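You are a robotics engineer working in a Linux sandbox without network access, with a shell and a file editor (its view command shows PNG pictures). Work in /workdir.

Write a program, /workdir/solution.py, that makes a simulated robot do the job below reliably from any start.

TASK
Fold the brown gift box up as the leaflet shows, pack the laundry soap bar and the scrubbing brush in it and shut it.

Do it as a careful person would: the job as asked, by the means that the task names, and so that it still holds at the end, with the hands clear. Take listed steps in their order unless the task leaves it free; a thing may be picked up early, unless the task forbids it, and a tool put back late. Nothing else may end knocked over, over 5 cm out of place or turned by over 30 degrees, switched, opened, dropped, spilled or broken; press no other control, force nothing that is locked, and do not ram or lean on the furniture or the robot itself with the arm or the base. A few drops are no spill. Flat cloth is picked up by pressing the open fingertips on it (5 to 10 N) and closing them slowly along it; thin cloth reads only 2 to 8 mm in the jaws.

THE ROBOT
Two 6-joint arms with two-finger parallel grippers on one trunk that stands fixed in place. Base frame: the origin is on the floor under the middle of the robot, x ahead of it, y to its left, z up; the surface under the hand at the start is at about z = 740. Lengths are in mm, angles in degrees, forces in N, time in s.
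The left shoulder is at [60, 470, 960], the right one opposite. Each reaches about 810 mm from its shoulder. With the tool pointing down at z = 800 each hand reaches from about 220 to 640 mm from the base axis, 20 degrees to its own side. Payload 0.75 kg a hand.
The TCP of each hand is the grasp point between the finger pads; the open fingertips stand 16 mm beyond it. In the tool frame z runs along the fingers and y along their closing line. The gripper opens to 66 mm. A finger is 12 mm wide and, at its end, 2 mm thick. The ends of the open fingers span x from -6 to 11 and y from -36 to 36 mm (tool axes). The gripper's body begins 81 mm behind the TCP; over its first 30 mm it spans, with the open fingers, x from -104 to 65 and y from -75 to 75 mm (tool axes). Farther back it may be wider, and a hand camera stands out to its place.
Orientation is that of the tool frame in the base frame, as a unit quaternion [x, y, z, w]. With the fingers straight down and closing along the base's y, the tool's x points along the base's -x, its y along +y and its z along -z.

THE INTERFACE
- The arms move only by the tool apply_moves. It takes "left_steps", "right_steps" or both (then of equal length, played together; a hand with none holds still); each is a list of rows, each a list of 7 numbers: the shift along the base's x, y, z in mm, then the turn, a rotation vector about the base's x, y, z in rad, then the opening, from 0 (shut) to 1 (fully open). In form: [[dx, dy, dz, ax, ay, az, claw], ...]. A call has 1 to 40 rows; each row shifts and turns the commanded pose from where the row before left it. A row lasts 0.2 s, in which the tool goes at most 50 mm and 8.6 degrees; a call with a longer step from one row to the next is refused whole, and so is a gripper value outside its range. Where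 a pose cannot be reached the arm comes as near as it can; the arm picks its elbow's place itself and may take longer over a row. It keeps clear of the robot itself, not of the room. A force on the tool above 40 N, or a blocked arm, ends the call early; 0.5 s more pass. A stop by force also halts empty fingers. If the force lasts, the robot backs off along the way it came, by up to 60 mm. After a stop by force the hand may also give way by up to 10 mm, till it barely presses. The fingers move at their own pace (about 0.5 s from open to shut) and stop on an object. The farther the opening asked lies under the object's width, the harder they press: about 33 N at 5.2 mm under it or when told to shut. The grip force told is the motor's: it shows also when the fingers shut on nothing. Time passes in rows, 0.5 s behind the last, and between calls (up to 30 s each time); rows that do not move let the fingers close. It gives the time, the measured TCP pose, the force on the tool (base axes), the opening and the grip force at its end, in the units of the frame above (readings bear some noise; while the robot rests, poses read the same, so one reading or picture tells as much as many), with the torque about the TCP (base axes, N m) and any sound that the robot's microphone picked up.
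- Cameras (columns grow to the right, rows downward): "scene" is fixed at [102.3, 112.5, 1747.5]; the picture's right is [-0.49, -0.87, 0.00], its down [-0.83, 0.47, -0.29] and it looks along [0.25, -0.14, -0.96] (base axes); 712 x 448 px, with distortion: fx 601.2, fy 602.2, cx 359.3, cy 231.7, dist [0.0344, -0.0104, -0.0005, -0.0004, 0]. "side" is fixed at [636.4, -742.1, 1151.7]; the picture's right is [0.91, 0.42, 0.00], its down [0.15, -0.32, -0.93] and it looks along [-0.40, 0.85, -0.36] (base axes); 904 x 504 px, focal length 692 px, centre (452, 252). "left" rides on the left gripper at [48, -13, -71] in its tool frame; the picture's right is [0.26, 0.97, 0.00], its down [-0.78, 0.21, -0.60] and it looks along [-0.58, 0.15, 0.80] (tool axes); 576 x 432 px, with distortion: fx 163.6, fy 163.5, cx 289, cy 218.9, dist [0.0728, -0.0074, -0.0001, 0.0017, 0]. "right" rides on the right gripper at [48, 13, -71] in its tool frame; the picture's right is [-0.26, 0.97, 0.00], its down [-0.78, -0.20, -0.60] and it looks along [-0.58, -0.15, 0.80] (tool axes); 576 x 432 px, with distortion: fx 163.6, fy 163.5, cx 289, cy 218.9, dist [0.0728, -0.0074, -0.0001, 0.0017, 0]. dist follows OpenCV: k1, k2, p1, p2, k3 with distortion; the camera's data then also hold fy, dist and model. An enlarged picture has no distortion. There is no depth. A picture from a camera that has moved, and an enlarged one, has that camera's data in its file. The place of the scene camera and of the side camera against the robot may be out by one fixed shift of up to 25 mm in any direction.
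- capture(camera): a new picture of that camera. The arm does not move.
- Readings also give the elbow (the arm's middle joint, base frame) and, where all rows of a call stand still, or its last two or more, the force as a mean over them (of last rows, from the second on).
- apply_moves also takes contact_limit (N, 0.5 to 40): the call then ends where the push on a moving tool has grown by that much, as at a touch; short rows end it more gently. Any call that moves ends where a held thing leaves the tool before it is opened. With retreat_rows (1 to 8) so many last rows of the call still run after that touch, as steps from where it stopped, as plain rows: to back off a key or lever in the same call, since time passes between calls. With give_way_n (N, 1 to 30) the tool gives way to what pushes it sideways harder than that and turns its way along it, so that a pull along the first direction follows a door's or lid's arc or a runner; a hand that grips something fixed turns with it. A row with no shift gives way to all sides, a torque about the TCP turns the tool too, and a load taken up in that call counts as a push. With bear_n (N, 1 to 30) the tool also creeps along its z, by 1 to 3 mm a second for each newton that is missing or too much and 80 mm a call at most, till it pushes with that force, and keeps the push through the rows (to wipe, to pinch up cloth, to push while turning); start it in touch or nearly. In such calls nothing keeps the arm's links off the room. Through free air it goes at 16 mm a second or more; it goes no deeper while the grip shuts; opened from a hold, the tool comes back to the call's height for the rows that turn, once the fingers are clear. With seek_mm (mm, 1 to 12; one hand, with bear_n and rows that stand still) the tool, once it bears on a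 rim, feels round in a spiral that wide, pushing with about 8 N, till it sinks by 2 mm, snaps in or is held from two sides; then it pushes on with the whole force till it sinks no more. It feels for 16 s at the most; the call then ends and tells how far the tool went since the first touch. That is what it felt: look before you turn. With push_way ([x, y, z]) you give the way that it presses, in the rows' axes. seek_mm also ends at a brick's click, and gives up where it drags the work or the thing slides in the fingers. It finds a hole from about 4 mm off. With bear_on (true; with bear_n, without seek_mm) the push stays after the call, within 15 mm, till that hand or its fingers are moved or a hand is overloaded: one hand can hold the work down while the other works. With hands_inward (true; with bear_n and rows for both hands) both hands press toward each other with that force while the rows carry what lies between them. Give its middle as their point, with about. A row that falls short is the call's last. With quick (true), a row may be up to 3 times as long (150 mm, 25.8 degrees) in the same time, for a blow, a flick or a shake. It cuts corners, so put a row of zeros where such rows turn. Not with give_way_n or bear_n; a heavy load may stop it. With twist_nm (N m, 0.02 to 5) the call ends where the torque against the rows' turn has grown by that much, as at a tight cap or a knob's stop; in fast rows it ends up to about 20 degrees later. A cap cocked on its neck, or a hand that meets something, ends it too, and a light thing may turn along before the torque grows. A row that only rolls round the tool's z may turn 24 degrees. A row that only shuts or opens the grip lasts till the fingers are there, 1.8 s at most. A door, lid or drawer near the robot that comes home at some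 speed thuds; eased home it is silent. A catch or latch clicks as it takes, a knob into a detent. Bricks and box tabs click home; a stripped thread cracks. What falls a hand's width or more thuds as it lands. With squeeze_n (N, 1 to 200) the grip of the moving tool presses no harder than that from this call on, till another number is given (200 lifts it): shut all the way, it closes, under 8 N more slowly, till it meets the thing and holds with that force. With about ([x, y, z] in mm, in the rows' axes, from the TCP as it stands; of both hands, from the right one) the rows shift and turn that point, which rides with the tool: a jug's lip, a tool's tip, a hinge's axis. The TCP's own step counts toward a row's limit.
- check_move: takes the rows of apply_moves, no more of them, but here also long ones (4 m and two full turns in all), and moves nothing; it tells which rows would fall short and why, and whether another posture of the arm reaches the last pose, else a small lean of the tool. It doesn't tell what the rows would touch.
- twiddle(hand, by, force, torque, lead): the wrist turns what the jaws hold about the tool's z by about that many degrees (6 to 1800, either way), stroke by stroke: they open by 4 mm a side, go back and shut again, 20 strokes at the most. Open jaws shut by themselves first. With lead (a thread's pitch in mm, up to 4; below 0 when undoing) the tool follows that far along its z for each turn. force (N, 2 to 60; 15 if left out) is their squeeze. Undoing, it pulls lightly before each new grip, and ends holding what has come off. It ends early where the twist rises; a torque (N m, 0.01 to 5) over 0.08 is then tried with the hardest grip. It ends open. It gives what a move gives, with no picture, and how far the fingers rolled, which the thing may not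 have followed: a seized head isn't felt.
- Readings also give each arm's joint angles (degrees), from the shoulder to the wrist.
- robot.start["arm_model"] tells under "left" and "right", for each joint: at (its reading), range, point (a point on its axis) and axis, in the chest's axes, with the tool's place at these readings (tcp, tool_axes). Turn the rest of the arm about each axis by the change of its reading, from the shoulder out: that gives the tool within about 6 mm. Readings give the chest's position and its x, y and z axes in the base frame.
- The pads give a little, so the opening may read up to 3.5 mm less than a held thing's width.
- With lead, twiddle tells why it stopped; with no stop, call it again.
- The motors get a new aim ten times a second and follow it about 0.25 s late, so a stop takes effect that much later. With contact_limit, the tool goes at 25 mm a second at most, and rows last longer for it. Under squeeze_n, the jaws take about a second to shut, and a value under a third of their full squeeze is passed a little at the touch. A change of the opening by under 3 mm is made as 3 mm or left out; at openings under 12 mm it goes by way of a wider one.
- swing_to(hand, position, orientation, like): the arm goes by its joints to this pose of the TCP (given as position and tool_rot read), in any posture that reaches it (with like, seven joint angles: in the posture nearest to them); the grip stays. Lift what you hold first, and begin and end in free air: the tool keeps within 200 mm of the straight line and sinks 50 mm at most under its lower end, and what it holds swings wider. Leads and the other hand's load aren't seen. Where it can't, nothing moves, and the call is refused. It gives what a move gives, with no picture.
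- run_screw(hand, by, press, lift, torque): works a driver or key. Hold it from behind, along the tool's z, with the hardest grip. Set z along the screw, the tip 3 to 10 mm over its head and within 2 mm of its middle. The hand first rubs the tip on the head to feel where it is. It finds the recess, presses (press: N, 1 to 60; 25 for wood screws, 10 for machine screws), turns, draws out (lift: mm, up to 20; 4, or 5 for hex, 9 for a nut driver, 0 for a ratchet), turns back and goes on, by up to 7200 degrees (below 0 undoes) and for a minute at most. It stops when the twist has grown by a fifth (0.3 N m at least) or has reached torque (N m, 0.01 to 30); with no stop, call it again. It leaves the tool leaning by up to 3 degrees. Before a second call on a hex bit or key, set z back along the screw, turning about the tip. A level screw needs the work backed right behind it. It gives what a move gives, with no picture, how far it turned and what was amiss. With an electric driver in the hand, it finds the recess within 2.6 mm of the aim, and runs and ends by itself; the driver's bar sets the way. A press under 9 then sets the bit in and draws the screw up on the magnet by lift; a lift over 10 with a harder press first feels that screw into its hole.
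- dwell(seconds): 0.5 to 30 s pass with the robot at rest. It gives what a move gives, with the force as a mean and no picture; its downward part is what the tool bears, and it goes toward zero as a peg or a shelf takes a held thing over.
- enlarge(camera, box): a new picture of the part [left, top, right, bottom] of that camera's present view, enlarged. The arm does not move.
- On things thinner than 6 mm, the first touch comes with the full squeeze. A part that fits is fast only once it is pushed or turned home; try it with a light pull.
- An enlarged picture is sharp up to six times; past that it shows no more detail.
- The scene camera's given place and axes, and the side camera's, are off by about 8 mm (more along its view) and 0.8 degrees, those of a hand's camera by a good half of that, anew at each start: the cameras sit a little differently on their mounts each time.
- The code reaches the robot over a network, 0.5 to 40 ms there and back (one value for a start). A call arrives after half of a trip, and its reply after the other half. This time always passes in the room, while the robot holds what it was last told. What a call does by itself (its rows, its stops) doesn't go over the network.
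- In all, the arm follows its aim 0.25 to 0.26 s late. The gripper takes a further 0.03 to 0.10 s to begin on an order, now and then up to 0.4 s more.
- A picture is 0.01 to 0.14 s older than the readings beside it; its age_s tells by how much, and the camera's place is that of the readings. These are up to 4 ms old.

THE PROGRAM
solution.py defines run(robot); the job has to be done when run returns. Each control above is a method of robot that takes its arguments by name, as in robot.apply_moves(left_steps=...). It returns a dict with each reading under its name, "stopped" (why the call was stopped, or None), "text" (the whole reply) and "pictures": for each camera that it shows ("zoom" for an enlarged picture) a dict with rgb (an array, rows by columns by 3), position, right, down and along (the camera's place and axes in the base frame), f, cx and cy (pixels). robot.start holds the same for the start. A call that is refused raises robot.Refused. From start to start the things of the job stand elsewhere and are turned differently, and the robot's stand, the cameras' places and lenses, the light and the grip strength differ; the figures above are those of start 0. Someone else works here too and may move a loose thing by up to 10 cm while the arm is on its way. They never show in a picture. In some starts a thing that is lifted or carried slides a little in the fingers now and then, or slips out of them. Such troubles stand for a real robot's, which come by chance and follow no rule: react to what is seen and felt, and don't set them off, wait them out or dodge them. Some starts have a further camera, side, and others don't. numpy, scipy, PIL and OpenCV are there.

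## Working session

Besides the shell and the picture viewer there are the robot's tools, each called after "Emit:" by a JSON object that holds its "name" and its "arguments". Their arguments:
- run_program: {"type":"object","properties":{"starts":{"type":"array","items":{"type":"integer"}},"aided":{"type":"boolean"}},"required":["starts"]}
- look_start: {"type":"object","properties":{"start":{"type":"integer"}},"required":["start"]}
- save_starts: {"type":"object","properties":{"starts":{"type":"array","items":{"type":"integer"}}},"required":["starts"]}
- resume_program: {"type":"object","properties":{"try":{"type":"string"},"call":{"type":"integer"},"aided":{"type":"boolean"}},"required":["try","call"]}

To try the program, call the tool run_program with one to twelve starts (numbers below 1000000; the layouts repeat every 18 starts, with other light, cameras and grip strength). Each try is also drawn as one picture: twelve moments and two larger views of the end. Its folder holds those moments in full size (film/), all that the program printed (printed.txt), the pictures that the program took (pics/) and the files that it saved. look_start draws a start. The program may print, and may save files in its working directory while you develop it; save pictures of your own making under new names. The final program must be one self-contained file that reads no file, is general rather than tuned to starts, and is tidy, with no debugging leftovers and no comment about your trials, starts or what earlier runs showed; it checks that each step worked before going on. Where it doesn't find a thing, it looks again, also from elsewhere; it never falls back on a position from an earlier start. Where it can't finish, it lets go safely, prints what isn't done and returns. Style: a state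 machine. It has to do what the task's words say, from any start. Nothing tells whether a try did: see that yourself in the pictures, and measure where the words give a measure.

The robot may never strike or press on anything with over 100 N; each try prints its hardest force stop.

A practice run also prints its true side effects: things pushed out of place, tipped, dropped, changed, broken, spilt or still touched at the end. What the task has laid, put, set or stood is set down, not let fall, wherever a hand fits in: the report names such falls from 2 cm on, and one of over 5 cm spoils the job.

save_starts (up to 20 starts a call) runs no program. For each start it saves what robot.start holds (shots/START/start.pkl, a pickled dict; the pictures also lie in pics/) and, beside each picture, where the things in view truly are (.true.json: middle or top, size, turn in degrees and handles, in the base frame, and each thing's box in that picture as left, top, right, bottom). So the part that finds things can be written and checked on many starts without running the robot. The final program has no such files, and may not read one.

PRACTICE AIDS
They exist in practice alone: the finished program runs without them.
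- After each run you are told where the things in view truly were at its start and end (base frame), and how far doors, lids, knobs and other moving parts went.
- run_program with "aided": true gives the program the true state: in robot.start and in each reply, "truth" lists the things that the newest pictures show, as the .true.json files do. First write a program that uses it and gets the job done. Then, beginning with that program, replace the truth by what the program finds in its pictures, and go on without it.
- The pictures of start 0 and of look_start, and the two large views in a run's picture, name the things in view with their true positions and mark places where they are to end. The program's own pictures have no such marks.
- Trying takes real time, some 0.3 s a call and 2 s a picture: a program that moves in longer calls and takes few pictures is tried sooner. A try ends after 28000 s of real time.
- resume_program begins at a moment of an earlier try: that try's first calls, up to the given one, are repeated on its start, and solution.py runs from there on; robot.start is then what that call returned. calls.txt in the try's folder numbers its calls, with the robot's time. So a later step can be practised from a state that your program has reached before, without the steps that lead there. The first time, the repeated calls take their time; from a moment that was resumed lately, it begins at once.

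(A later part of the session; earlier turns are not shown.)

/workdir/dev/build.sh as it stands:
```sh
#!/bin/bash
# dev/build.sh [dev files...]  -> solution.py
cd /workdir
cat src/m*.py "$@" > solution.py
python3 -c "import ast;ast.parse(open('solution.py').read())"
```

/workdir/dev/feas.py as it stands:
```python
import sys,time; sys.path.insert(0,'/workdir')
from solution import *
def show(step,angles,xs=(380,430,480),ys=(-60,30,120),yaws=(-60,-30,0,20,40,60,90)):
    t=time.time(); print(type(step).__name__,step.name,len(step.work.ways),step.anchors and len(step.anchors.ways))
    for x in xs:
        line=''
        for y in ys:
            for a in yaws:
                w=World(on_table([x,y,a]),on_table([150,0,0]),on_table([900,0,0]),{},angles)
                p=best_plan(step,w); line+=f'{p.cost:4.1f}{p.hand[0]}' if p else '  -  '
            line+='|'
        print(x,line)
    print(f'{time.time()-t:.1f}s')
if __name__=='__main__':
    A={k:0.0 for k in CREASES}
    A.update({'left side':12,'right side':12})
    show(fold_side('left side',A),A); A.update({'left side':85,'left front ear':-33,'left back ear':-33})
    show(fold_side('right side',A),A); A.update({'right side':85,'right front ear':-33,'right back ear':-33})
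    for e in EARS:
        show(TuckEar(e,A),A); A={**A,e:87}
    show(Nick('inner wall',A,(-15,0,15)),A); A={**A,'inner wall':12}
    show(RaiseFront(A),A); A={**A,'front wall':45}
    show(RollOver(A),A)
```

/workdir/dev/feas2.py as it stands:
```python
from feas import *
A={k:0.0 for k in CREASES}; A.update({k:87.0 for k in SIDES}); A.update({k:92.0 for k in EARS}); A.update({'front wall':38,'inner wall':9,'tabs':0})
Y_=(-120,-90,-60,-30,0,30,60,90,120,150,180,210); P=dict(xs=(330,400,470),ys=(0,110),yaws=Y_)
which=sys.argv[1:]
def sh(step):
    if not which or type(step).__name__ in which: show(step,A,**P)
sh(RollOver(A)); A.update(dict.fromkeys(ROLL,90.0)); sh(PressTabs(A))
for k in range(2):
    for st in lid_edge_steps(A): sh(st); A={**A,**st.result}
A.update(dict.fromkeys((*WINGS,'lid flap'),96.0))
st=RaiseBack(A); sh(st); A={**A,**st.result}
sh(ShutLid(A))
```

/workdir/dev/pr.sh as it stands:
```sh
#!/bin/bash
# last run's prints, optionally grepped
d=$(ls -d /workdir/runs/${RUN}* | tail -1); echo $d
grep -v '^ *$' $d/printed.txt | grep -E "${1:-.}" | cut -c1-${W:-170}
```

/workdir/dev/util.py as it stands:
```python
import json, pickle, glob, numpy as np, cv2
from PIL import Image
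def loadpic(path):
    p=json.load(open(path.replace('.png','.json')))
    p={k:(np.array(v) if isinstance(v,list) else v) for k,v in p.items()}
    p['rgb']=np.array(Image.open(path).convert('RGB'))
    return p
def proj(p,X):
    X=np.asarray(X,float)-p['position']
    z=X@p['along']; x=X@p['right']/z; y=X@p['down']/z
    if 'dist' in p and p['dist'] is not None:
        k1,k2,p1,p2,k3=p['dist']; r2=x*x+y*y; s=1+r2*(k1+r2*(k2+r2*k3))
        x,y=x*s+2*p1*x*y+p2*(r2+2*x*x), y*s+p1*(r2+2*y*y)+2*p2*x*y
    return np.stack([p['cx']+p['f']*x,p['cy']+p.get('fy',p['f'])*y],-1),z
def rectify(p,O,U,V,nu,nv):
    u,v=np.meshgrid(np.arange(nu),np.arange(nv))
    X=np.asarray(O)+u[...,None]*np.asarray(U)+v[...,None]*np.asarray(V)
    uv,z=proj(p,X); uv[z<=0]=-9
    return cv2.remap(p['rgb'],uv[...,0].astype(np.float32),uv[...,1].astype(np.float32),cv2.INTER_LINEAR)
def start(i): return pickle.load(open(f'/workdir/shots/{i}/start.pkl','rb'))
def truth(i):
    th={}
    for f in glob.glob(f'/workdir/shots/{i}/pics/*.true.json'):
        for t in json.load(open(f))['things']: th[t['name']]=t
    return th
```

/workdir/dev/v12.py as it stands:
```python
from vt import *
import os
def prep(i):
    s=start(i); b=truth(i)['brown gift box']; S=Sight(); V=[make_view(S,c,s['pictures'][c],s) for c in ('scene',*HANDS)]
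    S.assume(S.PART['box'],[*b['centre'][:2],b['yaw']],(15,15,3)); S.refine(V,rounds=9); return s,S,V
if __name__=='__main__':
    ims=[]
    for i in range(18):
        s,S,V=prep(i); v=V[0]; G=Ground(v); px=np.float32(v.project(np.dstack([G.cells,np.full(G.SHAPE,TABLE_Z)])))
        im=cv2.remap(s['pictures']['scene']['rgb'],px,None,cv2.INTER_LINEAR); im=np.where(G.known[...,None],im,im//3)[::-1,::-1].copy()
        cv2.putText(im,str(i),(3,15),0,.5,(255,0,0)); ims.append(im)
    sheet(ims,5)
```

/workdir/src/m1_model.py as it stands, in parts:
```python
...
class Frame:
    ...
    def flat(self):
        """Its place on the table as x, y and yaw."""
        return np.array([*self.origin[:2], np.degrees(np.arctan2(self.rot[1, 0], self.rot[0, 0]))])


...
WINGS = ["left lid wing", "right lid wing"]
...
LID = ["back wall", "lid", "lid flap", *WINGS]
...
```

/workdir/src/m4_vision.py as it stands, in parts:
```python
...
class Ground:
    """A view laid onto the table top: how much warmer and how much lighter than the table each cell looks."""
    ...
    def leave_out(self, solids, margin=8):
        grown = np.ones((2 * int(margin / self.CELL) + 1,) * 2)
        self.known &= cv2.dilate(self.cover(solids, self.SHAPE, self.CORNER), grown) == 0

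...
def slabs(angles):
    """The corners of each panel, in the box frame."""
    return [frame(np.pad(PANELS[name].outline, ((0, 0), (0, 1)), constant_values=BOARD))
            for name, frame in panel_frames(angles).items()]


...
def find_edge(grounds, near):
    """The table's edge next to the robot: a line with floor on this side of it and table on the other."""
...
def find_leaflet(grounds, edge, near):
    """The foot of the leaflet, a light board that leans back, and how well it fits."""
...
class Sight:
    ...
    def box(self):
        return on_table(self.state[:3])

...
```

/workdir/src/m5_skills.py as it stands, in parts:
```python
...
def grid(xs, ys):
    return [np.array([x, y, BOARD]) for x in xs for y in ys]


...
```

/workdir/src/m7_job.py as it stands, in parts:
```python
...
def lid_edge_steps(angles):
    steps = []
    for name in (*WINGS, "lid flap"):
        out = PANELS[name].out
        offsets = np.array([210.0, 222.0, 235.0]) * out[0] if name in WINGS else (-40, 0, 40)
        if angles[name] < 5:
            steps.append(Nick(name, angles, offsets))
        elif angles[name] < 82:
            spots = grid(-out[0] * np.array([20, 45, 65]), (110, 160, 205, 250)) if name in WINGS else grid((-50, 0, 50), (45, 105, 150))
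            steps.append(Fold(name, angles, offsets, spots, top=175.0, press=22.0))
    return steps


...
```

```bash
cd /workdir && dev/pr.sh | head -190
```

```text
/workdir/runs/055_start15
   NOTE taken
== RollOver inner wall right cost 2.0 z -2,4,-9 tip 29,-194,51 anchor 25,120,3 -1,-2,-10
   glance err -5,-1,-0 
   glance err -7,-7,-0 
   lag [-1. -2. -2.] tip 28,-164,70 F 1,5,-1 A 0,-1,-23 t=519 #409 (378,40,-20) fw=53 wt=3.8 iw=11 ls=86? lfe=95 lbe=92 rs=86 rfe=93 rbe=98
   lag [-1. -1. -1.] tip 28,-105,89 F 3,7,-1 A 0,-2,-24 t=521 #410 (378,40,-20^2) fw=84 bw=1.9
   lag [-0.  1.  1.] tip 29,-94,85 F 4,8,-2 A 0,-3,-22 t=522 #411 (378,40,-20^1) fw=91 wt=9 iw=16
   lag [0. 4. 4.] tip 29,-90,74 F 2,9,-2 A 1,-2,-22 t=523 #412 (378,40,-20) wt=32 iw=23 bw=0.3 lfe=97 rfe=96
   lag [-1.  4.  5.] tip 30,-87,64 F 3,9,-3 A 0,-2,-24 t=524 #413 (378,40,-20) wt=58 lfe=98 rfe=98
   lag [-2.  2.  1.] tip 31,-88,56 F 3,10,-7 A -0,-3,-21 t=525 #414 (378,40,-20) wt=70 iw=28
   lag [-1.  1.  2.] tip 32,-87,45 F 2,7,-5 A 0,-2,-23 t=526 #415 (378,40,-20) wt=64 iw=50 lfe=96 rfe=96
   lag [0. 3. 3.] tip 31,-90,32 F -1,0,-4 A 0,-3,-23 t=527 #416 (378,40,-20) wt=73 iw=58 ls=88 lfe=93 rs=88 rfe=93
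   lag [-0.  1. -0.] tip 30,-88,25 F -1,-2,-5 A 1,-3,-23 t=528 #417 (378,40,-20) fw=88 wt=81 iw=60 ls=88 lfe=89 rs=88 rfe=89
   lag [1. 0. 1.] tip 29,-89,16 F -4,-12,2 A 1,-2,-23 t=529 #418 (378,40,-20) fw=89 wt=89 iw=64 ls=89 rs=89
   lag [ 1. -1. -1.] tip 29,-87,15 F -3,-12,3 A 1,-3,-25 t=530 #419 (378,40,-20) wt=90 iw=71
   pinch 15.6 tip 28,-80,16 F 2,0,-3 A 1,-3,-22 t=532 #421 (377,38,-20) wt=74 iw=98
   pinch 8.6 tip 29,-80,16 F 2,2,-0 A 1,-3,-24 t=532 #422 (378,38,-20) fw=90 wt=72 iw=109
   glance err -6,-3,0 lfe+5
   pressed tip 29,-82,15 F -2,-5,-7 A 0,-2,-25 t=540 #429 (378,38,-20^1) wt=74 iw=106 bw=-1.3
   NOTE heard: click, click
   eased tip 29,-86,14 F 1,0,-1 A -1,-0,-20 t=541 #430 (378,38,-20^1) wt=86 iw=94
   rocked tip 29,-89,14 F 3,7,-2 A 2,-2,-22 t=546 #436 (377,38,-20) wt=91 iw=89 bw=-0.1
   done t=555 #442 (378,37,-20) fw=90 wt=91 iw=89 ls=89 lfe=90 lbe=91 rs=89 rfe=90 rbe=97 | err -4,-3,0 wt-35 iw+37 lfe+5
== Nick lid flap left cost 0.0 z 0,-1,-10 tip 0,302,3
   glance err -4,-2,-0 wt-35 iw+37 lfe+5
   level out 740.39 bal 0.97 tip 0,335,0 F -0,0,-21 A -0,-1,3 t=562 #448 (378,37,-20) 
   level out 740.20 bal 0.89 tip 0,335,0 F 0,-0,-24 A -0,-0,3 t=563 #449 (378,37,-20) 
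   level out 740.38 bal 0.88 tip 0,335,0 F -1,0,-25 A 0,0,2 t=564 #450 (378,37,-20) 
   level out 740.30 bal -0.13 tip 0,335,0 F -1,-1,-26 A -0,0,3 t=564 #451 (378,37,-20) 
   level out 740.45 bal -1.00 tip 0,335,0 F -1,-1,-32 A -1,0,3 t=565 #452 (378,37,-20) 
   pinched 55.4 tip 1,325,1 F 3,-4,-29 A 1,-1,3 t=572 #454 (378,37,-20) 
   bent 55.4 tip 1,325,7 F 4,-4,-32 A 1,-0,3 t=573 #455 (378,37,-20) lf=7.0
   bent 55.0 tip 1,323,14 F 4,-3,-23 A 0,-0,3 t=574 #456 (378,37,-20) lf=15
   bent 54.2 tip 1,321,20 F 3,-3,-25 A -0,-0,2 t=575 #457 (378,37,-20) lf=23
   bent 53.4 tip 0,318,26 F 1,-2,-25 A 0,-0,3 t=577 #458 (378,37,-20) lf=32
   bent 46.0 tip 1,316,28 F -3,-4,-23 A -0,-1,2 t=579 #459 (378,37,-20) lf=34
   done t=586 #466 (378,37,-20) fw=90 wt=90 iw=89 lf=14? ls=89 lfe=90 lbe=91 rs=89 rfe=90 rbe=97 | err -4,-3,0 wt-35 iw+37 lfe+5
== Fold lid flap left cost 1.0 z 0,-4,-9 tip 0,325,10 anchor 0,45,3 2,4,-9
   glance err -5,-2,0 wt-35 iw+37 lfe+5
   glance err -4,-3,-0 wt-34 iw+37 lfe+5
   lag [-1.  5. -4.] tip 3,313,11 F 2,-6,3 A 0,2,-21 t=598 #478 (379,38,-20) lf=27
   lag [-0.  5. -2.] tip 2,309,18 F -6,-7,3 A 0,2,-20 t=599 #479 (379,38,-20) l=3.5
   lag [2. 2. 1.] tip -1,299,28 F -6,-4,2 A -0,1,-20 t=600 #480 (379,38,-20) bw=3.2 l=6.0 lf=27
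   lag [2. 1. 1.] tip -2,288,36 F -7,-5,2 A 0,2,-19 t=600 #481 (379,38,-20) bw=6.0 l=8.1 lf=26
   lag [1. 1. 1.] tip -1,276,38 F -6,-3,-0 A -0,1,-20 t=601 #482 (379,38,-20) bw=8.2 l=10
   lag [ 0. -5.  4.] tip -2,268,33 F -1,-4,-3 A -0,2,-20 t=602 #483 (379,38,-20) bw=6.7 l=11 lf=34
   lag [-1. -7.  3.] tip -1,260,27 F -0,-5,-3 A 1,2,-19 t=603 #484 (379,38,-20) bw=4.8 l=12 lf=43
   lag [ -5. -15.   2.] tip -1,261,18 F -1,-8,-5 A 0,3,-19 t=604 #485 (379,38,-20) bw=-0.0 l=15 lf=46
   press tip -1,263,14 F -2,-6,-7 A -1,3,-20 t=605 #486 (379,38,-20) l=13 lf=48
   press tip -1,265,9 F -8,-3,-6 A 0,1,-21 t=606 #487 (379,38,-20) l=11 lf=51
   press tip -3,268,2 F -4,-3,-7 A -0,1,-20 t=607 #488 (379,38,-19) l=7.2 lf=55
   press tip -3,268,2 F 1,-3,-19 A -1,1,-18 t=607 #489 (379,38,-19) 
   TROUBLE stopped in row 7 (left hand): the held thing left the tool; the commanded pose is now the  t=610 #490 (379,39,-19) bw=7.9 l=8.2 lf=31
   done t=614 #495 (379,36,-20) fw=90 wt=90 iw=89 lf=26 ls=89 lfe=90 lbe=91 rs=89 rfe=90 rbe=97 | err -4,-3,-0 wt-33 iw+37 lfe+5 rfe+3
== Fold lid flap left cost 1.0 z 0,-4,-9 tip 0,321,19 anchor 0,45,3 2,4,-9
   glance err -5,-3,-0 wt-33 iw+37 lfe+5 rfe+3
   glance err -5,-3,-0 wt-32 iw+37 lfe+5 rfe+3
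   lag [ 3. 15. -2.] tip 2,298,17 F 0,-3,3 A -0,-1,-19 t=631 #513 (382,41,-20) l=3.0 lf=40
   lag [ 3.  9. -0.] tip 0,298,24 F -7,-3,4 A -2,-0,-19 t=632 #514 (382,41,-20) bw=1.9 l=4.2 lf=36
   lag [ 1. -2.  1.] tip -2,295,34 F -6,-2,4 A -0,-1,-18 t=632 #515 (382,41,-20) bw=3.4 l=6.0 lf=35
   lag [-0. -3.  1.] tip -1,283,38 F -7,-3,3 A -0,-0,-18 t=633 #516 (382,41,-20) bw=4.3 l=7.8 lf=42
   lag [ 3. -1.  5.] tip -3,266,33 F -2,-2,-2 A -0,-0,-18 t=634 #517 (382,41,-20) bw=6.6 l=9 lf=43
   lag [-0. -6.  2.] tip -2,260,29 F -0,-3,-2 A -0,-0,-18 t=635 #518 (382,41,-20) l=10
   lag [ -4. -16.   2.] tip -2,262,18 F 3,-7,-6 A -0,-0,-19 t=636 #519 (382,41,-20) bw=-0.0 l=15 lf=46
   press tip -2,264,13 F -3,-4,-5 A 0,-1,-19 t=637 #520 (382,41,-20) l=13 lf=49
   press tip -2,266,9 F -7,-4,-7 A -2,-1,-18 t=638 #521 (382,41,-20) l=10 lf=52
   press tip -4,268,2 F -4,-2,-11 A -2,-2,-18 t=639 #522 (382,41,-20) l=7.0 lf=55
   press tip -4,268,2 F -1,-4,-20 A -0,-1,-18 t=639 #523 (382,41,-20) 
   TROUBLE stopped in row 5 (left hand): the held thing left the tool; the commanded pose is now the  t=641 #524 (382,41,-20) bw=8.1 l=10 lf=35
   done t=646 #529 (377,24,-20) fw=90 wt=90 iw=89 lf=30? ls=89 lfe=90 lbe=91 rs=89 rfe=90 rbe=97 | err -4,-4,-1 wt-30 iw+37 lf-4 lfe+5 rfe+4
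== Fold lid flap left cost 0.8 z 0,-4,-9 tip 0,321,19 anchor 0,45,3 2,4,-9
   glance err -5,-3,-1 wt-31 iw+37 lfe+5 rfe+4
   glance err -5,-3,-1 wt-29 iw+37 lfe+5 rfe+4
   lag [ 2. 16. -4.] tip 3,298,20 F -1,-2,4 A -0,0,-23 t=661 #545 (377,25,-20) l=3.5 lf=42
   lag [ 4.  8. -1.] tip -1,299,25 F -7,-2,4 A -1,3,-23 t=662 #546 (377,25,-20) bw=1.7 l=4.3 lf=37
   lag [-0. -3.  0.] tip -1,297,35 F -7,-2,3 A 0,1,-23 t=663 #547 (377,25,-20) bw=2.9 l=6.1
   lag [ 0. -1.  1.] tip -1,281,38 F -7,-3,2 A -0,1,-23 t=664 #548 (377,25,-20) bw=4.4 l=7.8 lf=44
   lag [ 1. -1.  4.] tip -2,266,34 F -0,-1,-3 A 0,1,-22 t=665 #549 (377,25,-20) bw=6.6 l=10 lf=42
   lag [-0. -7.  3.] tip -3,261,28 F -0,-3,-4 A -1,3,-24 t=665 #550 (377,25,-20) l=10 lf=44
   lag [ -5. -17.   3.] tip -2,262,17 F 1,-7,-6 A -0,2,-24 t=666 #551 (377,25,-20) bw=-0.0 l=15 lf=47
   press tip -2,264,13 F -1,-3,-6 A -0,3,-23 t=668 #552 (377,25,-20) l=12 lf=49
   press tip -3,266,8 F -7,-3,-6 A 1,2,-24 t=668 #553 (377,25,-20) l=10 lf=52
   press tip -4,268,2 F -4,-1,-10 A -0,1,-23 t=669 #554 (377,25,-20) l=6.9 lf=55
   press tip -4,268,2 F -2,-6,-21 A -1,0,-21 t=670 #555 (377,25,-20) 
   TROUBLE stopped in row 5 (left hand): the held thing left the tool; the commanded pose is now the  t=672 #556 (378,25,-20) bw=8.5 l=10 lf=35
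   done t=676 #561 (375,16,-21) fw=90 wt=90 iw=89 lf=28 ls=89 lfe=90 lbe=91 rs=89 rfe=90 rbe=97 | err -4,-4,0 wt-28 iw+37 lfe+5 rfe+5
== Fold lid flap left cost 0.7 z 0,-4,-9 tip 0,321,19 anchor 0,45,3 2,4,-9
   glance err -5,-4,0 wt-28 iw+37 lfe+5 rfe+5
   glance err -5,-4,-1 wt-27 iw+36 lfe+5 rfe+5
   lag [ 3. 15. -3.] tip 2,299,19 F 1,-2,3 A 0,5,-24 t=690 #575 (377,19,-20) l=2.7 lf=43
   lag [ 4.  9. -1.] tip -1,298,25 F -6,-2,3 A 1,6,-23 t=691 #576 (377,19,-20) bw=1.4 l=4.3 lf=38
   lag [ 0. -3.  1.] tip -1,296,34 F -7,-2,2 A 1,6,-23 t=692 #577 (377,19,-20) bw=2.8 l=5.9 lf=36
   lag [ 1. -1.  1.] tip -1,281,38 F -7,-3,2 A 1,4,-22 t=693 #578 (377,19,-20) bw=4.4 l=7.8 lf=44
   lag [ 1. -3.  3.] tip -2,269,34 F -1,-2,-2 A 2,5,-23 t=694 #579 (377,19,-20) bw=5.5 l=9 lf=45
   lag [-1. -7.  4.] tip -2,261,27 F -2,-3,-3 A 1,6,-23 t=694 #580 (377,19,-20) l=10 lf=44
   lag [ -5. -16.   3.] tip -1,262,17 F 2,-7,-6 A 1,4,-22 t=696 #581 (377,19,-20) bw=-0.0 l=15 lf=47
   press tip -1,264,13 F -4,-4,-6 A 1,6,-23 t=697 #582 (377,19,-20) l=13 lf=49
   press tip -2,266,8 F -7,-2,-6 A -0,5,-24 t=697 #583 (377,19,-20) l=10 lf=52
   press tip -2,268,2 F -6,-3,-8 A 1,5,-24 t=698 #584 (377,19,-20) l=7.1 lf=55
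   press tip -2,268,2 F -2,-4,-18 A -1,2,-20 t=699 #585 (377,19,-20) 
   TROUBLE stopped in row 5 (left hand): the held thing left the tool; the commanded pose is now the  t=701 #586 (378,19,-20) bw=8.3 l=10 lf=36
   done t=706 #591 (376,12,-21) fw=90 wt=90 iw=89 lf=29 ls=89 lfe=90 lbe=91 rs=89 rfe=90 rbe=97 | err -4,-3,-0 wt-28 iw+36 lfe+5 rfe+5
== Fold lid flap left cost 0.7 z 0,-4,-9 tip 0,321,20 anchor 0,45,3 2,4,-9
   glance err -5,-3,-0 wt-28 iw+36 lfe+6 rfe+5
   glance err -6,-4,-0 wt-27 iw+35 lfe+6 rfe+5
   lag [ 4. 16. -4.] tip 2,296,20 F 0,-1,4 A 1,1,-22 t=720 #606 (379,16,-21) l=3.4 lf=44
   lag [ 5.  9. -1.] tip -1,297,25 F -7,-2,3 A 1,4,-24 t=721 #607 (379,16,-21) bw=1.6 l=4.6 lf=38
   lag [ 1. -2.  1.] tip -2,295,34 F -6,-3,2 A 2,3,-22 t=722 #608 (379,16,-21) bw=2.9 l=6.1 lf=37
   lag [-1. -3.  1.] tip -0,284,38 F -7,-3,3 A 1,3,-22 t=723 #609 (379,16,-21) bw=3.5 l=8.1 lf=44
   lag [ 1. -3.  4.] tip -2,268,33 F -1,-2,-2 A 1,3,-22 t=724 #610 (379,16,-21) bw=5.5 l=10 lf=45
   lag [-2. -7.  4.] tip -1,261,27 F -1,-4,-2 A 1,3,-22 t=725 #611 (379,16,-21) l=10 lf=44
   lag [ -6. -16.   2.] tip -0,262,18 F 2,-8,-7 A 1,4,-20 t=726 #612 (379,16,-21) bw=-0.0 l=15 lf=46
   press tip -1,264,12 F -2,-3,-5 A 1,3,-24 t=727 #613 (379,16,-21) l=12 lf=49
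   press tip -3,266,7 F -7,-3,-6 A 2,3,-24 t=728 #614 (379,16,-21) l=10 lf=52
   press tip -3,268,2 F -6,-2,-11 A 1,3,-22 t=728 #615 (379,16,-20) l=6.9 lf=55
   press tip -3,268,2 F -2,-3,-20 A 0,0,-19 t=729 #616 (379,16,-20) 
   TROUBLE stopped in row 5 (left hand): the held thing left the tool; the commanded pose is now the  t=731 #617 (379,16,-20) bw=8.3 l=10 lf=36
   done t=736 #622 (376,7,-21) fw=90 wt=90 iw=89 l=0.7? lf=29 ls=89 lfe=90 lbe=91 rs=89 rfe=90 rbe=97 | err -4,-4,-0 wt-27 iw+35 lfe+6 rfe+5
== Fold lid flap left cost 0.5 z 0,-4,-9 tip -40,321,21 anchor -50,45,3 0,3,-10
   glance err -4,-5,-0 wt-27 iw+35 lfe+6 rfe+5
   glance err -6,-4,-0 wt-27 iw+35 lfe+6 rfe+5
   lag [ 3. 14. -4.] tip -38,298,21 F 1,-1,3 A -1,3,-26 t=753 #637 (378,10,-21) l=3.5 lf=42
   lag [ 4.  7. -0.] tip -41,299,26 F -5,-1,4 A -0,4,-25 t=754 #638 (378,10,-21) bw=1.3 l=4.5 lf=38
   lag [ 1. -3.  0.] tip -42,295,35 F -7,-3,2 A -0,4,-24 t=754 #639 (378,10,-21) bw=2.2 l=6.4 lf=39
   lag [-0. -1.  1.] tip -40,280,37 F -6,-2,2 A 0,3,-26 t=755 #640 (378,10,-21) bw=4.2 l=8.0 lf=44
   lag [ 0. -3.  3.] tip -42,268,34 F -1,-2,-2 A -1,4,-26 t=756 #641 (378,10,-21) bw=5.4 l=10 lf=45
   lag [-1. -7.  3.] tip -42,260,27 F -0,-3,-2 A 0,3,-24 t=757 #642 (378,10,-21) bw=6.1 l=11 lf=44
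   lag [ -5. -15.   3.] tip -41,261,17 F 3,-8,-6 A -0,5,-25 t=758 #643 (378,10,-21) bw=-0.0 l=15 lf=47
   press tip -41,263,14 F -5,-4,-6 A 0,5,-27 t=760 #644 (378,10,-21) l=13 lf=48
   press tip -42,265,9 F -5,-4,-6 A -0,5,-26 t=760 #645 (378,10,-21) l=11 lf=51
   press tip -42,267,3 F -8,-2,-8 A -0,3,-24 t=761 #646 (378,10,-21) l=7.8 lf=55
   press tip -43,268,1 F -3,-3,-15 A -1,2,-22 t=762 #647 (378,10,-21) l=6.8 lf=56
   TROUBLE stopped in row 5 (left hand): the held thing left the tool; the commanded pose is now the  t=764 #648 (378,10,-21) bw=7.7 l=10 lf=36
   done t=771 #653 (377,7,-21) fw=90 wt=90 iw=89 lf=30 ls=89 lfe=90 lbe=75 rs=89 rfe=90 rbe=97 | err -5,-3,-0 wt-26 iw+36 lfe+5 rfe+5
== Fold lid flap left cost 0.5 z 0,-4,-9 tip -40,321,21 anchor -50,45,3 0,3,-10
   glance err -5,-5,-0 wt-27 iw+36 lfe+5 rfe+5
   glance err -4,-4,-0 wt-26 iw+35 lfe+5 rfe+5
   lag [ 3. 15. -3.] tip -38,298,20 F 1,-2,3 A -0,2,-22 t=786 #665 (377,9,-21) l=3.4 lf=43
   lag [ 4.  7. -1.] tip -41,298,26 F -6,-1,4 A -0,3,-22 t=786 #666 (377,9,-21) bw=1.4 l=4.7 lf=38
   lag [ 0. -3.  1.] tip -41,295,34 F -5,-3,3 A -1,3,-22 t=787 #667 (377,9,-21) l=6.3 lf=40
   lag [ 1. -1.  1.] tip -41,280,38 F -5,-2,3 A -0,2,-23 t=788 #668 (377,9,-21) bw=4.1 l=8.2 lf=45
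   lag [ 0. -3.  3.] tip -42,269,34 F -1,-2,-1 A -1,3,-23 t=789 #669 (377,9,-21) bw=5.4 l=10
   lag [-0. -7.  5.] tip -43,260,26 F 1,-3,-3 A -1,3,-22 t=790 #670 (377,9,-21) l=11 lf=44
   lag [ -5. -15.   3.] tip -40,261,17 F 2,-7,-4 A -1,1,-24 t=791 #671 (377,9,-21) bw=0.0 l=15 lf=47
   press tip -41,262,14 F -3,-5,-7 A 0,0,-21 t=792 #672 (377,9,-21) l=14 lf=48
   press tip -41,264,9 F -5,-4,-7 A -1,1,-22 t=793 #673 (377,9,-21) l=11 lf=51
   press tip -41,267,3 F -6,-4,-8 A -1,-0,-22 t=794 #674 (377,9,-21) l=8.3 lf=54
   press tip -41,268,0 F -5,-3,-14 A -0,-2,-20 t=795 #675 (377,9,-21) l=6.9 lf=56
   TROUBLE stopped in row 5 (left hand): the held thing left the tool; the commanded pose is now the  t=797 #676 (377,9,-21) bw=7.4 l=9 lf=35
   done t=804 #681 (377,6,-21) fw=90 wt=90 iw=89 l=1.2? lf=30 ls=89 lfe=90 lbe=75 rs=89 rfe=90 rbe=97 | err -4,-4,-0 wt-27 iw+35 lfe+6 rfe+5
== Fold lid flap left cost 0.5 z 0,-4,-9 tip -40,319,24 anchor -50,45,3 0,3,-10
   glance err -4,-5,-0 wt-27 iw+35 lfe+6 rfe+5
   glance err -5,-4,-1 wt-26 iw+35 lfe+6 rfe+5
   lag [ 4. 14. -3.] tip -38,296,24 F 2,-2,3 A 0,7,-23 t=821 #695 (379,11,-21) l=4.6 lf=43
   lag [ 3.  6. -1.] tip -41,297,29 F -7,-1,4 A 0,6,-22 t=822 #696 (379,11,-21) bw=2.0 l=5.2 lf=38
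   lag [-0. -2. -0.] tip -41,293,37 F -6,-3,3 A 0,7,-23 t=822 #697 (379,11,-21) l=6.9 lf=41
   lag [ 1. -0.  1.] tip -41,278,38 F -7,-2,2 A 1,7,-24 t=823 #698 (379,11,-21) bw=4.3 l=8.7 lf=45
   lag [ 1. -3.  4.] tip -43,267,33 F 1,-2,-2 A 1,7,-25 t=824 #699 (379,11,-21) bw=5.3 l=10
   lag [-1. -7.  3.] tip -42,260,27 F -0,-3,-2 A 1,6,-24 t=825 #700 (379,11,-21) l=11 lf=44
   lag [ -5. -15.   3.] tip -41,260,17 F 2,-8,-5 A 1,8,-25 t=826 #701 (379,11,-21) bw=-0.0 l=16 lf=46
   press tip -41,263,13 F -2,-3,-5 A 1,8,-22 t=827 #702 (379,11,-21) l=14 lf=49
   press tip -42,265,9 F -7,-3,-5 A 1,6,-23 t=828 #703 (379,11,-21) l=11 lf=51
   press tip -43,267,2 F -8,-4,-8 A 1,7,-22 t=828 #704 (379,11,-21) l=7.5 lf=55
   press tip -43,267,0 F -2,-3,-16 A 0,4,-21 t=829 #705 (379,11,-21) l=6.8 lf=56
   TROUBLE stopped in row 5 (left hand): the held thing left the tool; the commanded pose is now the  t=831 #706 (379,11,-21) bw=7.5 l=10 lf=36
   done t=839 #711 (378,6,-21) fw=90 wt=90 iw=89 l=0.9? lf=30 ls=89 lfe=90 lbe=75 rs=89 rfe=90 rbe=97 | err -4,-4,-0 wt-27 iw+35 lfe+6 rfe+5
== Fold lid flap left cost 0.5 z 0,-4,-9 tip -40,319,23 anchor -50,45,3 0,3,-10
   glance err -4,-5,-0 wt-27 iw+35 lfe+6 rfe+5
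   glance err -4,-4,-0 wt-26 iw+35 lfe+6 rfe+5
   lag [ 3. 13. -3.] tip -38,297,23 F -1,-2,5 A -0,2,-21 t=855 #725 (378,7,-21) l=4.2 lf=42
   lag [ 3.  6. -1.] tip -41,298,28 F -6,-2,4 A 0,2,-20 t=855 #726 (378,7,-21) bw=1.6 l=5.2 lf=37
   lag [ 1. -2.  1.] tip -41,292,35 F -5,-3,3 A -1,2,-21 t=856 #727 (378,7,-21) l=7.0 lf=42
   lag [ 1. -0.  1.] tip -41,278,38 F -6,-2,3 A 1,1,-20 t=857 #728 (378,7,-21) bw=4.4 l=8.8 lf=44
   lag [ 1. -2.  4.] tip -42,267,33 F -1,-2,-2 A 0,1,-21 t=858 #729 (378,8,-21) bw=5.3 l=10
   lag [-1. -7.  4.] tip -42,260,26 F -0,-3,-3 A 0,2,-22 t=859 #730 (378,8,-21) l=11
   lag [ -5. -15.   1.] tip -41,260,19 F 3,-9,-9 A -0,3,-22 t=860 #731 (378,7,-21) bw=-0.0 l=16 lf=45
   press tip -42,263,15 F -0,-3,-4 A 0,1,-22 t=861 #732 (378,7,-21) l=14 lf=48
   press tip -43,266,8 F -4,-3,-5 A -1,0,-20 t=862 #733 (379,8,-21) l=10 lf=52
   press tip -46,269,1 F -7,-4,-7 A 1,2,-21 t=863 #734 (379,8,-20) l=6.7 lf=56
   press tip -46,269,0 F -3,-3,-19 A 1,1,-19 t=864 #735 (379,8,-20) lf=56
   done t=872 #741 (377,1,-20) fw=90 wt=90 iw=89 bw=-1.0 l=7.0? lf=30 ls=89 lfe=90 lbe=75 rs=89 rfe=90 rbe=97 | err -4,-4,-0 wt-26 iw+34 l-7 lfe+6 rfe+5
== Fold lid flap left cost 0.3 z 0,-4,-9 tip -40,318,25 anchor -50,45,3 0,3,-10
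   glance err -4,-4,-0 wt-27 iw+34 lfe+6 rfe+5
   glance err -5,-5,-1 wt-26 iw+34 lfe+6 rfe+5
   lag [ 3. 13. -4.] tip -38,296,26 F 0,-1,4 A -0,4,-20 t=888 #754 (378,4,-20) bw=0.1 l=5.2 lf=43
   lag [ 2.  6. -1.] tip -40,296,30 F -6,-2,4 A 0,7,-19 t=888 #755 (378,4,-20) bw=1.5 lf=39
   lag [-0. -1.  0.] tip -40,291,37 F -5,-3,4 A 1,6,-19 t=889 #756 (378,4,-20) l=7.7 lf=42
   lag [1. 0. 2.] tip -40,276,38 F -6,-4,2 A 1,5,-19 t=890 #757 (378,4,-20) bw=3.9 l=9 lf=46
   lag [ 0. -4.  3.] tip -42,267,34 F -1,-3,-2 A -0,6,-20 t=891 #758 (378,4,-20) bw=5.0 l=11 lf=44
```

```bash
cd /workdir
python3 - <<'EOF'
p='src/m7_job.py'; s=open(p).read()
s=s.replace('''            spots = grid(-out[0] * np.array([20, 45, 65]), (110, 160, 205, 250)) if name in WINGS else grid((-50, 0, 50), (45, 105, 150))
''','''            spots = grid(-out[0] * np.array([0, 25, 50, 72]), (185, 215, 245)) if name in WINGS else grid((-60, -30, 0, 30, 60), (192, 207))
''')
open(p,'w').write(s)
EOF
dev/build.sh && cd dev && timeout 500 python3 feas2.py Fold Nick
```

```text
Nick left lid wing 36 None
330   -    -   2.4l 1.3l  -    -    -    -    -   1.1r 1.3r  -  | 3.5l 2.4l 1.1l 1.6l  -    -    -    -    -   1.1r 1.2r 4.9l|
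400   -    -    -   1.1l 1.4l  -    -   2.7r 1.3r 1.1r 1.6r  -  |  -   4.5l 2.1l 1.3l 1.5l  -    -    -   1.3r 1.1r 2.8r  -  |
470   -    -    -    -   1.1l 1.6l 1.9l 1.2r 1.1r 1.1r 4.5r  -  |  -    -   4.7l 1.3l 1.3l 1.6l 1.8l 1.7l 1.1r 1.1r  -    -  |
0.1s
Nick right lid wing 36 None
330  2.4r  -    -    -   1.3l 1.1l  -    -    -    -    -   1.3r|  -    -    -   2.4l 1.5l 1.3l  -    -    -    -    -   1.3r|
400   -    -    -    -   1.6l 1.1l 1.3l 2.7l  -    -   1.4r 1.1r|  -    -    -    -   1.5l 1.3l 1.3l 3.4l  -    -   1.2r 3.8r|
470   -    -    -    -   4.5l 1.1l 1.1l 1.2l 1.9r 1.6r 1.1r  -  |  -    -    -    -   2.6l 1.1l 1.1l 1.3l 1.8l 1.7r 1.3r  -  |
0.1s
Nick lid flap 42 None
330  1.7r  -   1.7l 0.0l 0.2l 1.8l  -    -    -   1.8r 0.2r 0.0r|  -    -   0.7l 0.0l 0.2l 1.8l  -    -    -   1.8r 0.0r 0.2r|
400   -    -    -   0.2l 0.0l 0.6l  -    -    -   0.6r 0.0r 0.2r|  -    -    -   0.0l 0.0l 0.6l  -    -    -   0.2r 0.0r 0.5r|
470   -    -    -   0.4l 0.0l 0.2l  -    -    -   0.2r 0.0r 0.4r|  -    -    -   0.4l 0.0l 0.2l  -    -    -   0.0r 0.4r 1.4r|
0.1s
Fold left lid wing 108 2738
330   -   1.8l 3.0l  -    -    -    -    -    -   5.3r 4.7r  -  | 1.4l 2.5l  -    -    -    -    -    -    -   3.2r 2.2r  -  |
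400   -   4.5l  -    -    -    -    -   4.1r 2.4r 1.9r  -    -  | 3.8l  -    -    -    -    -    -   3.2r 2.4r 1.1r  -    -  |
470   -    -    -    -    -    -   2.0r 0.5r 0.6r 1.4r  -    -  |  -    -    -    -    -    -    -   0.4r 0.5r 0.7r  -    -  |
1.2s
Fold right lid wing 108 2738
330  3.0r 1.8r  -    -   4.7l 5.5l  -    -    -    -    -    -  | 1.2r  -    -    -    -    -    -    -    -    -    -   3.2r|
400   -   4.5r  -    -    -   1.8l 2.4l 4.1l  -    -    -    -  | 3.6r  -    -    -    -    -   4.2l  -    -    -    -    -  |
470   -    -    -    -    -   1.4l 0.6l 0.5l 2.0l  -    -    -  |  -    -    -    -    -    -   1.7l 0.5l 2.8l  -   2.6l  -  |
0.9s
Fold lid flap 124 1895
330  6.0r  -   6.0l  -   4.9l  -    -    -    -    -   4.9r  -  |  -    -    -    -    -    -    -    -    -    -   2.2r 3.5r|
400   -    -    -    -    -   3.3l  -    -    -   3.3r  -    -  |  -    -    -    -    -    -    -    -    -   2.3r 1.8r 3.3r|
470   -    -    -    -    -   3.1l  -    -    -   3.1r  -    -  |  -    -    -    -    -    -    -    -    -   1.5r 2.8r  -  |
0.8s
```

```bash
cd /workdir && cat dev/dry.py dev/vt.py dev/v14.py; ls shots | head -50; ls shots/0
```

```text
import sys,time; sys.path.insert(0,'/workdir')
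from solution import *
def dry(place,edge,leaflet,things,stages=FOLDING,quiet=False):
    w=World(on_table(place),on_table(edge),on_table(leaflet),things,{k:0.0 for k in CREASES}); out=[]
    for stage in stages:
        for n in range(14):
            steps=stage(w.angles)
            if not steps: break
            plans=[(p,s) for s in steps if (p:=best_plan(s,w)) and p.cost<BEARABLE]
            if plans:
                p,s=min(plans,key=lambda x:x[0].cost); w.angles={**w.angles,**s.result}; out.append(f"{type(s).__name__[0]}{''.join(x[0] for x in s.name.split())}:{p.hand[0]}{p.cost:.1f}")
            else:
                t=time.time()
                try:
                    goal=choose_place(w,steps,steps_ahead(stage,w.angles)); g,to=Slide(w.angles).plan(w,goal)
                except Trouble as e: print(' '.join(out),'FAIL',e); return
                w.box=on_table(to); out.append(f"\n  [{I(goal)}{'' if np.allclose(to[:2],goal[:2]) else ' got '+I(to)} {time.time()-t:.0f}s]")
    print(' '.join(out))
if __name__=='__main__':
    th={'soap bar':on_table((357,-330,12)),'brush':on_table((336,-225,8))}
    dry((398,58,38),(206,0,0),(674,-12,12),th)
# offline helpers for vision work
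import sys,glob,pickle,json,time; sys.path.insert(0,'/workdir/dev')
from util import loadpic,start,truth
from PIL import Image
exec(''.join(open(f).read() for f in sorted(glob.glob('/workdir/src/m*.py'))))
np.set_printoptions(precision=1,suppress=True,linewidth=200)
def overlay(pic,view,box,angles,zoom=1.5,mask=False):
    im=cv2.resize(pic['rgb'],None,fx=zoom,fy=zoom,interpolation=cv2.INTER_CUBIC).copy()
    if mask:
        m=cv2.resize(view.maps[...,2],None,fx=zoom,fy=zoom)<0.5; im[m]=im[m]//2+np.uint8([40,0,90])
    c=OUTLINE.contours(view,*OUTLINE.posed(box,angles))
    a,b=(view.project(c.middle+s*c.span) for s in (-.3,.3))
    for p,q,bare in zip(a,b,c.bare):
        if min(p.min(),q.min())>-999: cv2.line(im,tuple(np.int32(((p+.5)*zoom-.5)*16)),tuple(np.int32(((q+.5)*zoom-.5)*16)),(255,0,0) if bare else (0,0,255),1,cv2.LINE_AA,4)
    return im
def sheet(ims,cols,path='/workdir/pics/a.png'):
    h=max(i.shape[0] for i in ims); w=max(i.shape[1] for i in ims); M=np.zeros((h*((len(ims)+cols-1)//cols),w*cols,3),np.uint8)
    for k,i in enumerate(ims): M[k//cols*h:k//cols*h+i.shape[0],k%cols*w:k%cols*w+i.shape[1]]=i
    Image.fromarray(M).save(path)
def pose_of(r,h): return Pose(np.array(r[h+'_position']),Rotation.from_quat(r[h+'_tool_rot']).as_matrix(),float(np.clip(r[h+'_width'],0,66)))
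def make_view(sight,c,p,r,things=()):
    v=View(c,p,pose_of(r,c) if c in HANDS else None); v.camera=sight.camera(v)
    T={h:sight.calibration(h).true_pose(pose_of(r,h)) for h in HANDS}
    v.mask(np.vstack([arm_balls(h,p.tcp,p.rot,p.width) for h,p in T.items()]),np.tile(ARM_RADII,2),[(Frame(np.eye(3),np.zeros(3)),*map(np.array,PLATFORM)),*things])
    return v
def run_pics(run):
    "(number, camera, picture, readings) of a run that was not resumed"
    d=glob.glob('/workdir/runs/'+run)[0]; log=pickle.load(open(d+'/log.pkl','rb')); out=[]
    rs=[r for _,r in log if 'left_position' in r]
    for f in sorted(glob.glob(d+'/pics/*.png')):
        n,c=f.split('/')[-1][:-4].split('_'); p=loadpic(f)
        if c in HANDS:
            def dist(r): t=pose_of(r,c); return np.linalg.norm(t.tcp+t.rot@(48,13*MIRROR[c],-71)-p['position'])
            out.append((int(n),c,p,min(rs,key=dist)))
    return out
from v12 import *
ims=[]
for i in range(36):
    s,S,V=prep(i); T=truth(i); t=time.time(); G=[Ground(v) for v in V]; near=S.box.flat()
    for g in G: g.leave_out([S.box(c) for c in slabs(S.angles)])
    E=find_edge(G,near); f,L=find_leaflet(G,E,near); line=f'{i} E{E.flat().round()} L{f:.2f}{L.flat().round()}'
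    for g in G: g.leave_out([L(LEAFLET)],16); g.known&=(g.cells-E.origin[:2])@E.rot[:2,0]>0
    F={}
    for n,tn in (('soap bar','laundry soap bar'),('brush','scrubbing brush')):
        f,F[n]=find_thing(n,G,near,560); d=F[n].flat()-(*T[tn]['centre'][:2],T[tn]['yaw']); d[2]=wrap(2*d[2])/2; line+=f' {f:.2f}{d.round().astype(int)}'
    print(line,f'{time.time()-t:.1f}')
    if 0:
        v=V[0]; g=G[0]; px=np.float32(v.project(np.dstack([g.cells,np.full(g.SHAPE,TABLE_Z)])))
        im=cv2.remap(s['pictures']['scene']['rgb'],px,None,cv2.INTER_LINEAR); im=np.where(g.known[...,None],im,im//2+im//6)
        c=lambda p:tuple(np.int32(((p[:2]-g.CORNER)/4)[::-1]))
        cv2.line(im,c(E(Y*600)),c(E(-Y*600)),(255,0,0)); cv2.line(im,c(L(Y*215)),c(L(-Y*215)),(0,0,255))
        im=im[::-1,::-1].copy(); cv2.putText(im,str(i),(3,15),0,.5,(255,0,0)); ims.append(im)

0
1
10
11
12
13
14
15
16
17
18
19
2
20
21
22
23
24
25
26
27
28
29
3
30
31
32
33
34
35
4
5
6
7
8
9
pics
start.pkl
```

```bash
cd /workdir/dev && cat v12.py && cat > rooms.py <<'EOF'
from v12 import *
R={}
for i in range(36):
    s,S,V=prep(i); T=truth(i); G=[Ground(v) for v in V]; near=S.box.flat()
    for g in G: g.leave_out([S.box(c) for c in slabs(S.angles)])
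    E=find_edge(G,near); f,L=find_leaflet(G,E,near)
    b=T['brown gift box']
    R[i]=dict(box=(*b['centre'][:2],b['yaw']),edge=E.flat(),leaflet=L.flat(),fit=f,things={n:(*T[t]['centre'][:2],T[t]['yaw']) for n,t in (('soap bar','laundry soap bar'),('brush','scrubbing brush'))})
pickle.dump(R,open('rooms.pkl','wb'))
I=lambda v:','.join(f'{x:.0f}' for x in v)
for i in range(18):
    a,b=R[i],R[i+18]; print(i,'box',I(a['box']),'|',I(b['box']),'E',I(a['edge']),'|',I(b['edge']),'L',I(a['leaflet']),'|',I(b['leaflet']),*[I(v) for v in a['things'].values()])
EOF
timeout 550 python3 rooms.py
```

```text
from vt import *
import os
def prep(i):
    s=start(i); b=truth(i)['brown gift box']; S=Sight(); V=[make_view(S,c,s['pictures'][c],s) for c in ('scene',*HANDS)]
    S.assume(S.PART['box'],[*b['centre'][:2],b['yaw']],(15,15,3)); S.refine(V,rounds=9); return s,S,V
if __name__=='__main__':
    ims=[]
    for i in range(18):
        s,S,V=prep(i); v=V[0]; G=Ground(v); px=np.float32(v.project(np.dstack([G.cells,np.full(G.SHAPE,TABLE_Z)])))
        im=cv2.remap(s['pictures']['scene']['rgb'],px,None,cv2.INTER_LINEAR); im=np.where(G.known[...,None],im,im//3)[::-1,::-1].copy()
        cv2.putText(im,str(i),(3,15),0,.5,(255,0,0)); ims.append(im)
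    sheet(ims,5)
0 box 335,76,-25 | 335,76,-25 E 180,0,0 | 180,0,0 L 636,96,-4 | 632,96,-4 299,-271,88 428,-247,-18
1 box 353,105,32 | 353,105,32 E 102,113,48 | 132,128,44 L 512,416,42 | 508,420,38 486,-139,98 595,-107,-58
2 box 441,229,59 | 441,229,59 E 127,122,44 | 129,125,44 L 528,436,48 | 520,432,48 592,-75,164 432,-23,-107
3 box 429,33,-4 | 429,33,-4 E 228,0,0 | 228,0,0 L 648,204,6 | 696,200,6 600,-265,159 469,-245,-35
4 box 490,21,4 | 490,21,4 E 332,0,0 | 336,0,0 L 752,208,-6 | 752,212,-6 438,-277,-160 594,-252,152
5 box 468,-27,-5 | 468,-27,-5 E 144,0,0 | 192,0,0 L 676,140,0 | 676,144,-2 328,-262,-50 510,-340,28
6 box 366,19,-17 | 366,19,-17 E 192,0,0 | 196,0,0 L 632,88,-6 | 632,88,0 292,-232,177 474,-276,-43
7 box 450,24,-2 | 450,24,-2 E 284,10,2 | 288,0,0 L 784,132,0 | 788,128,-2 411,-309,-38 617,-281,-100
8 box 372,-11,-12 | 372,-11,-12 E 184,0,0 | 188,0,0 L 652,-44,-4 | 656,-36,-4 309,-364,-177 487,-254,-123
9 box 405,123,78 | 405,123,78 E 122,127,46 | 119,124,46 L 600,284,28 | 596,280,30 567,-108,-90 696,-182,119
10 box 368,22,-15 | 368,22,-15 E 184,0,0 | 184,0,0 L 640,100,-2 | 640,100,-4 268,-358,-53 529,-373,176
11 box 323,115,-170 | 323,115,-170 E 184,0,0 | 160,0,0 L 644,100,-8 | 652,112,-8 389,-311,79 521,-266,75
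12 box 440,101,-1 | 440,101,-1 E 236,0,0 | 232,0,0 L 716,128,-2 | 720,116,2 421,-251,-123 598,-252,65
13 box 284,198,-167 | 284,198,-167 E 242,34,8 | 223,23,6 L 524,340,42 | 556,296,14 520,-171,-135 571,114,113
14 box 313,175,18 | 313,175,18 E 129,125,44 | 138,133,44 L 400,472,44 | 396,484,44 611,-104,79 538,77,39
15 box 398,58,38 | 398,59,38 E 232,0,0 | 232,0,0 L 692,-12,12 | 692,-16,12 357,-330,12 336,-225,8
16 box 358,32,1 | 358,32,2 E 228,0,0 | 236,0,0 L 668,104,-4 | 668,100,-2 393,-266,144 552,-363,79
17 box 349,199,74 | 349,199,74 E 119,124,46 | 132,128,44 L 444,504,52 | 440,492,48 448,-23,-142 604,-97,-167
```

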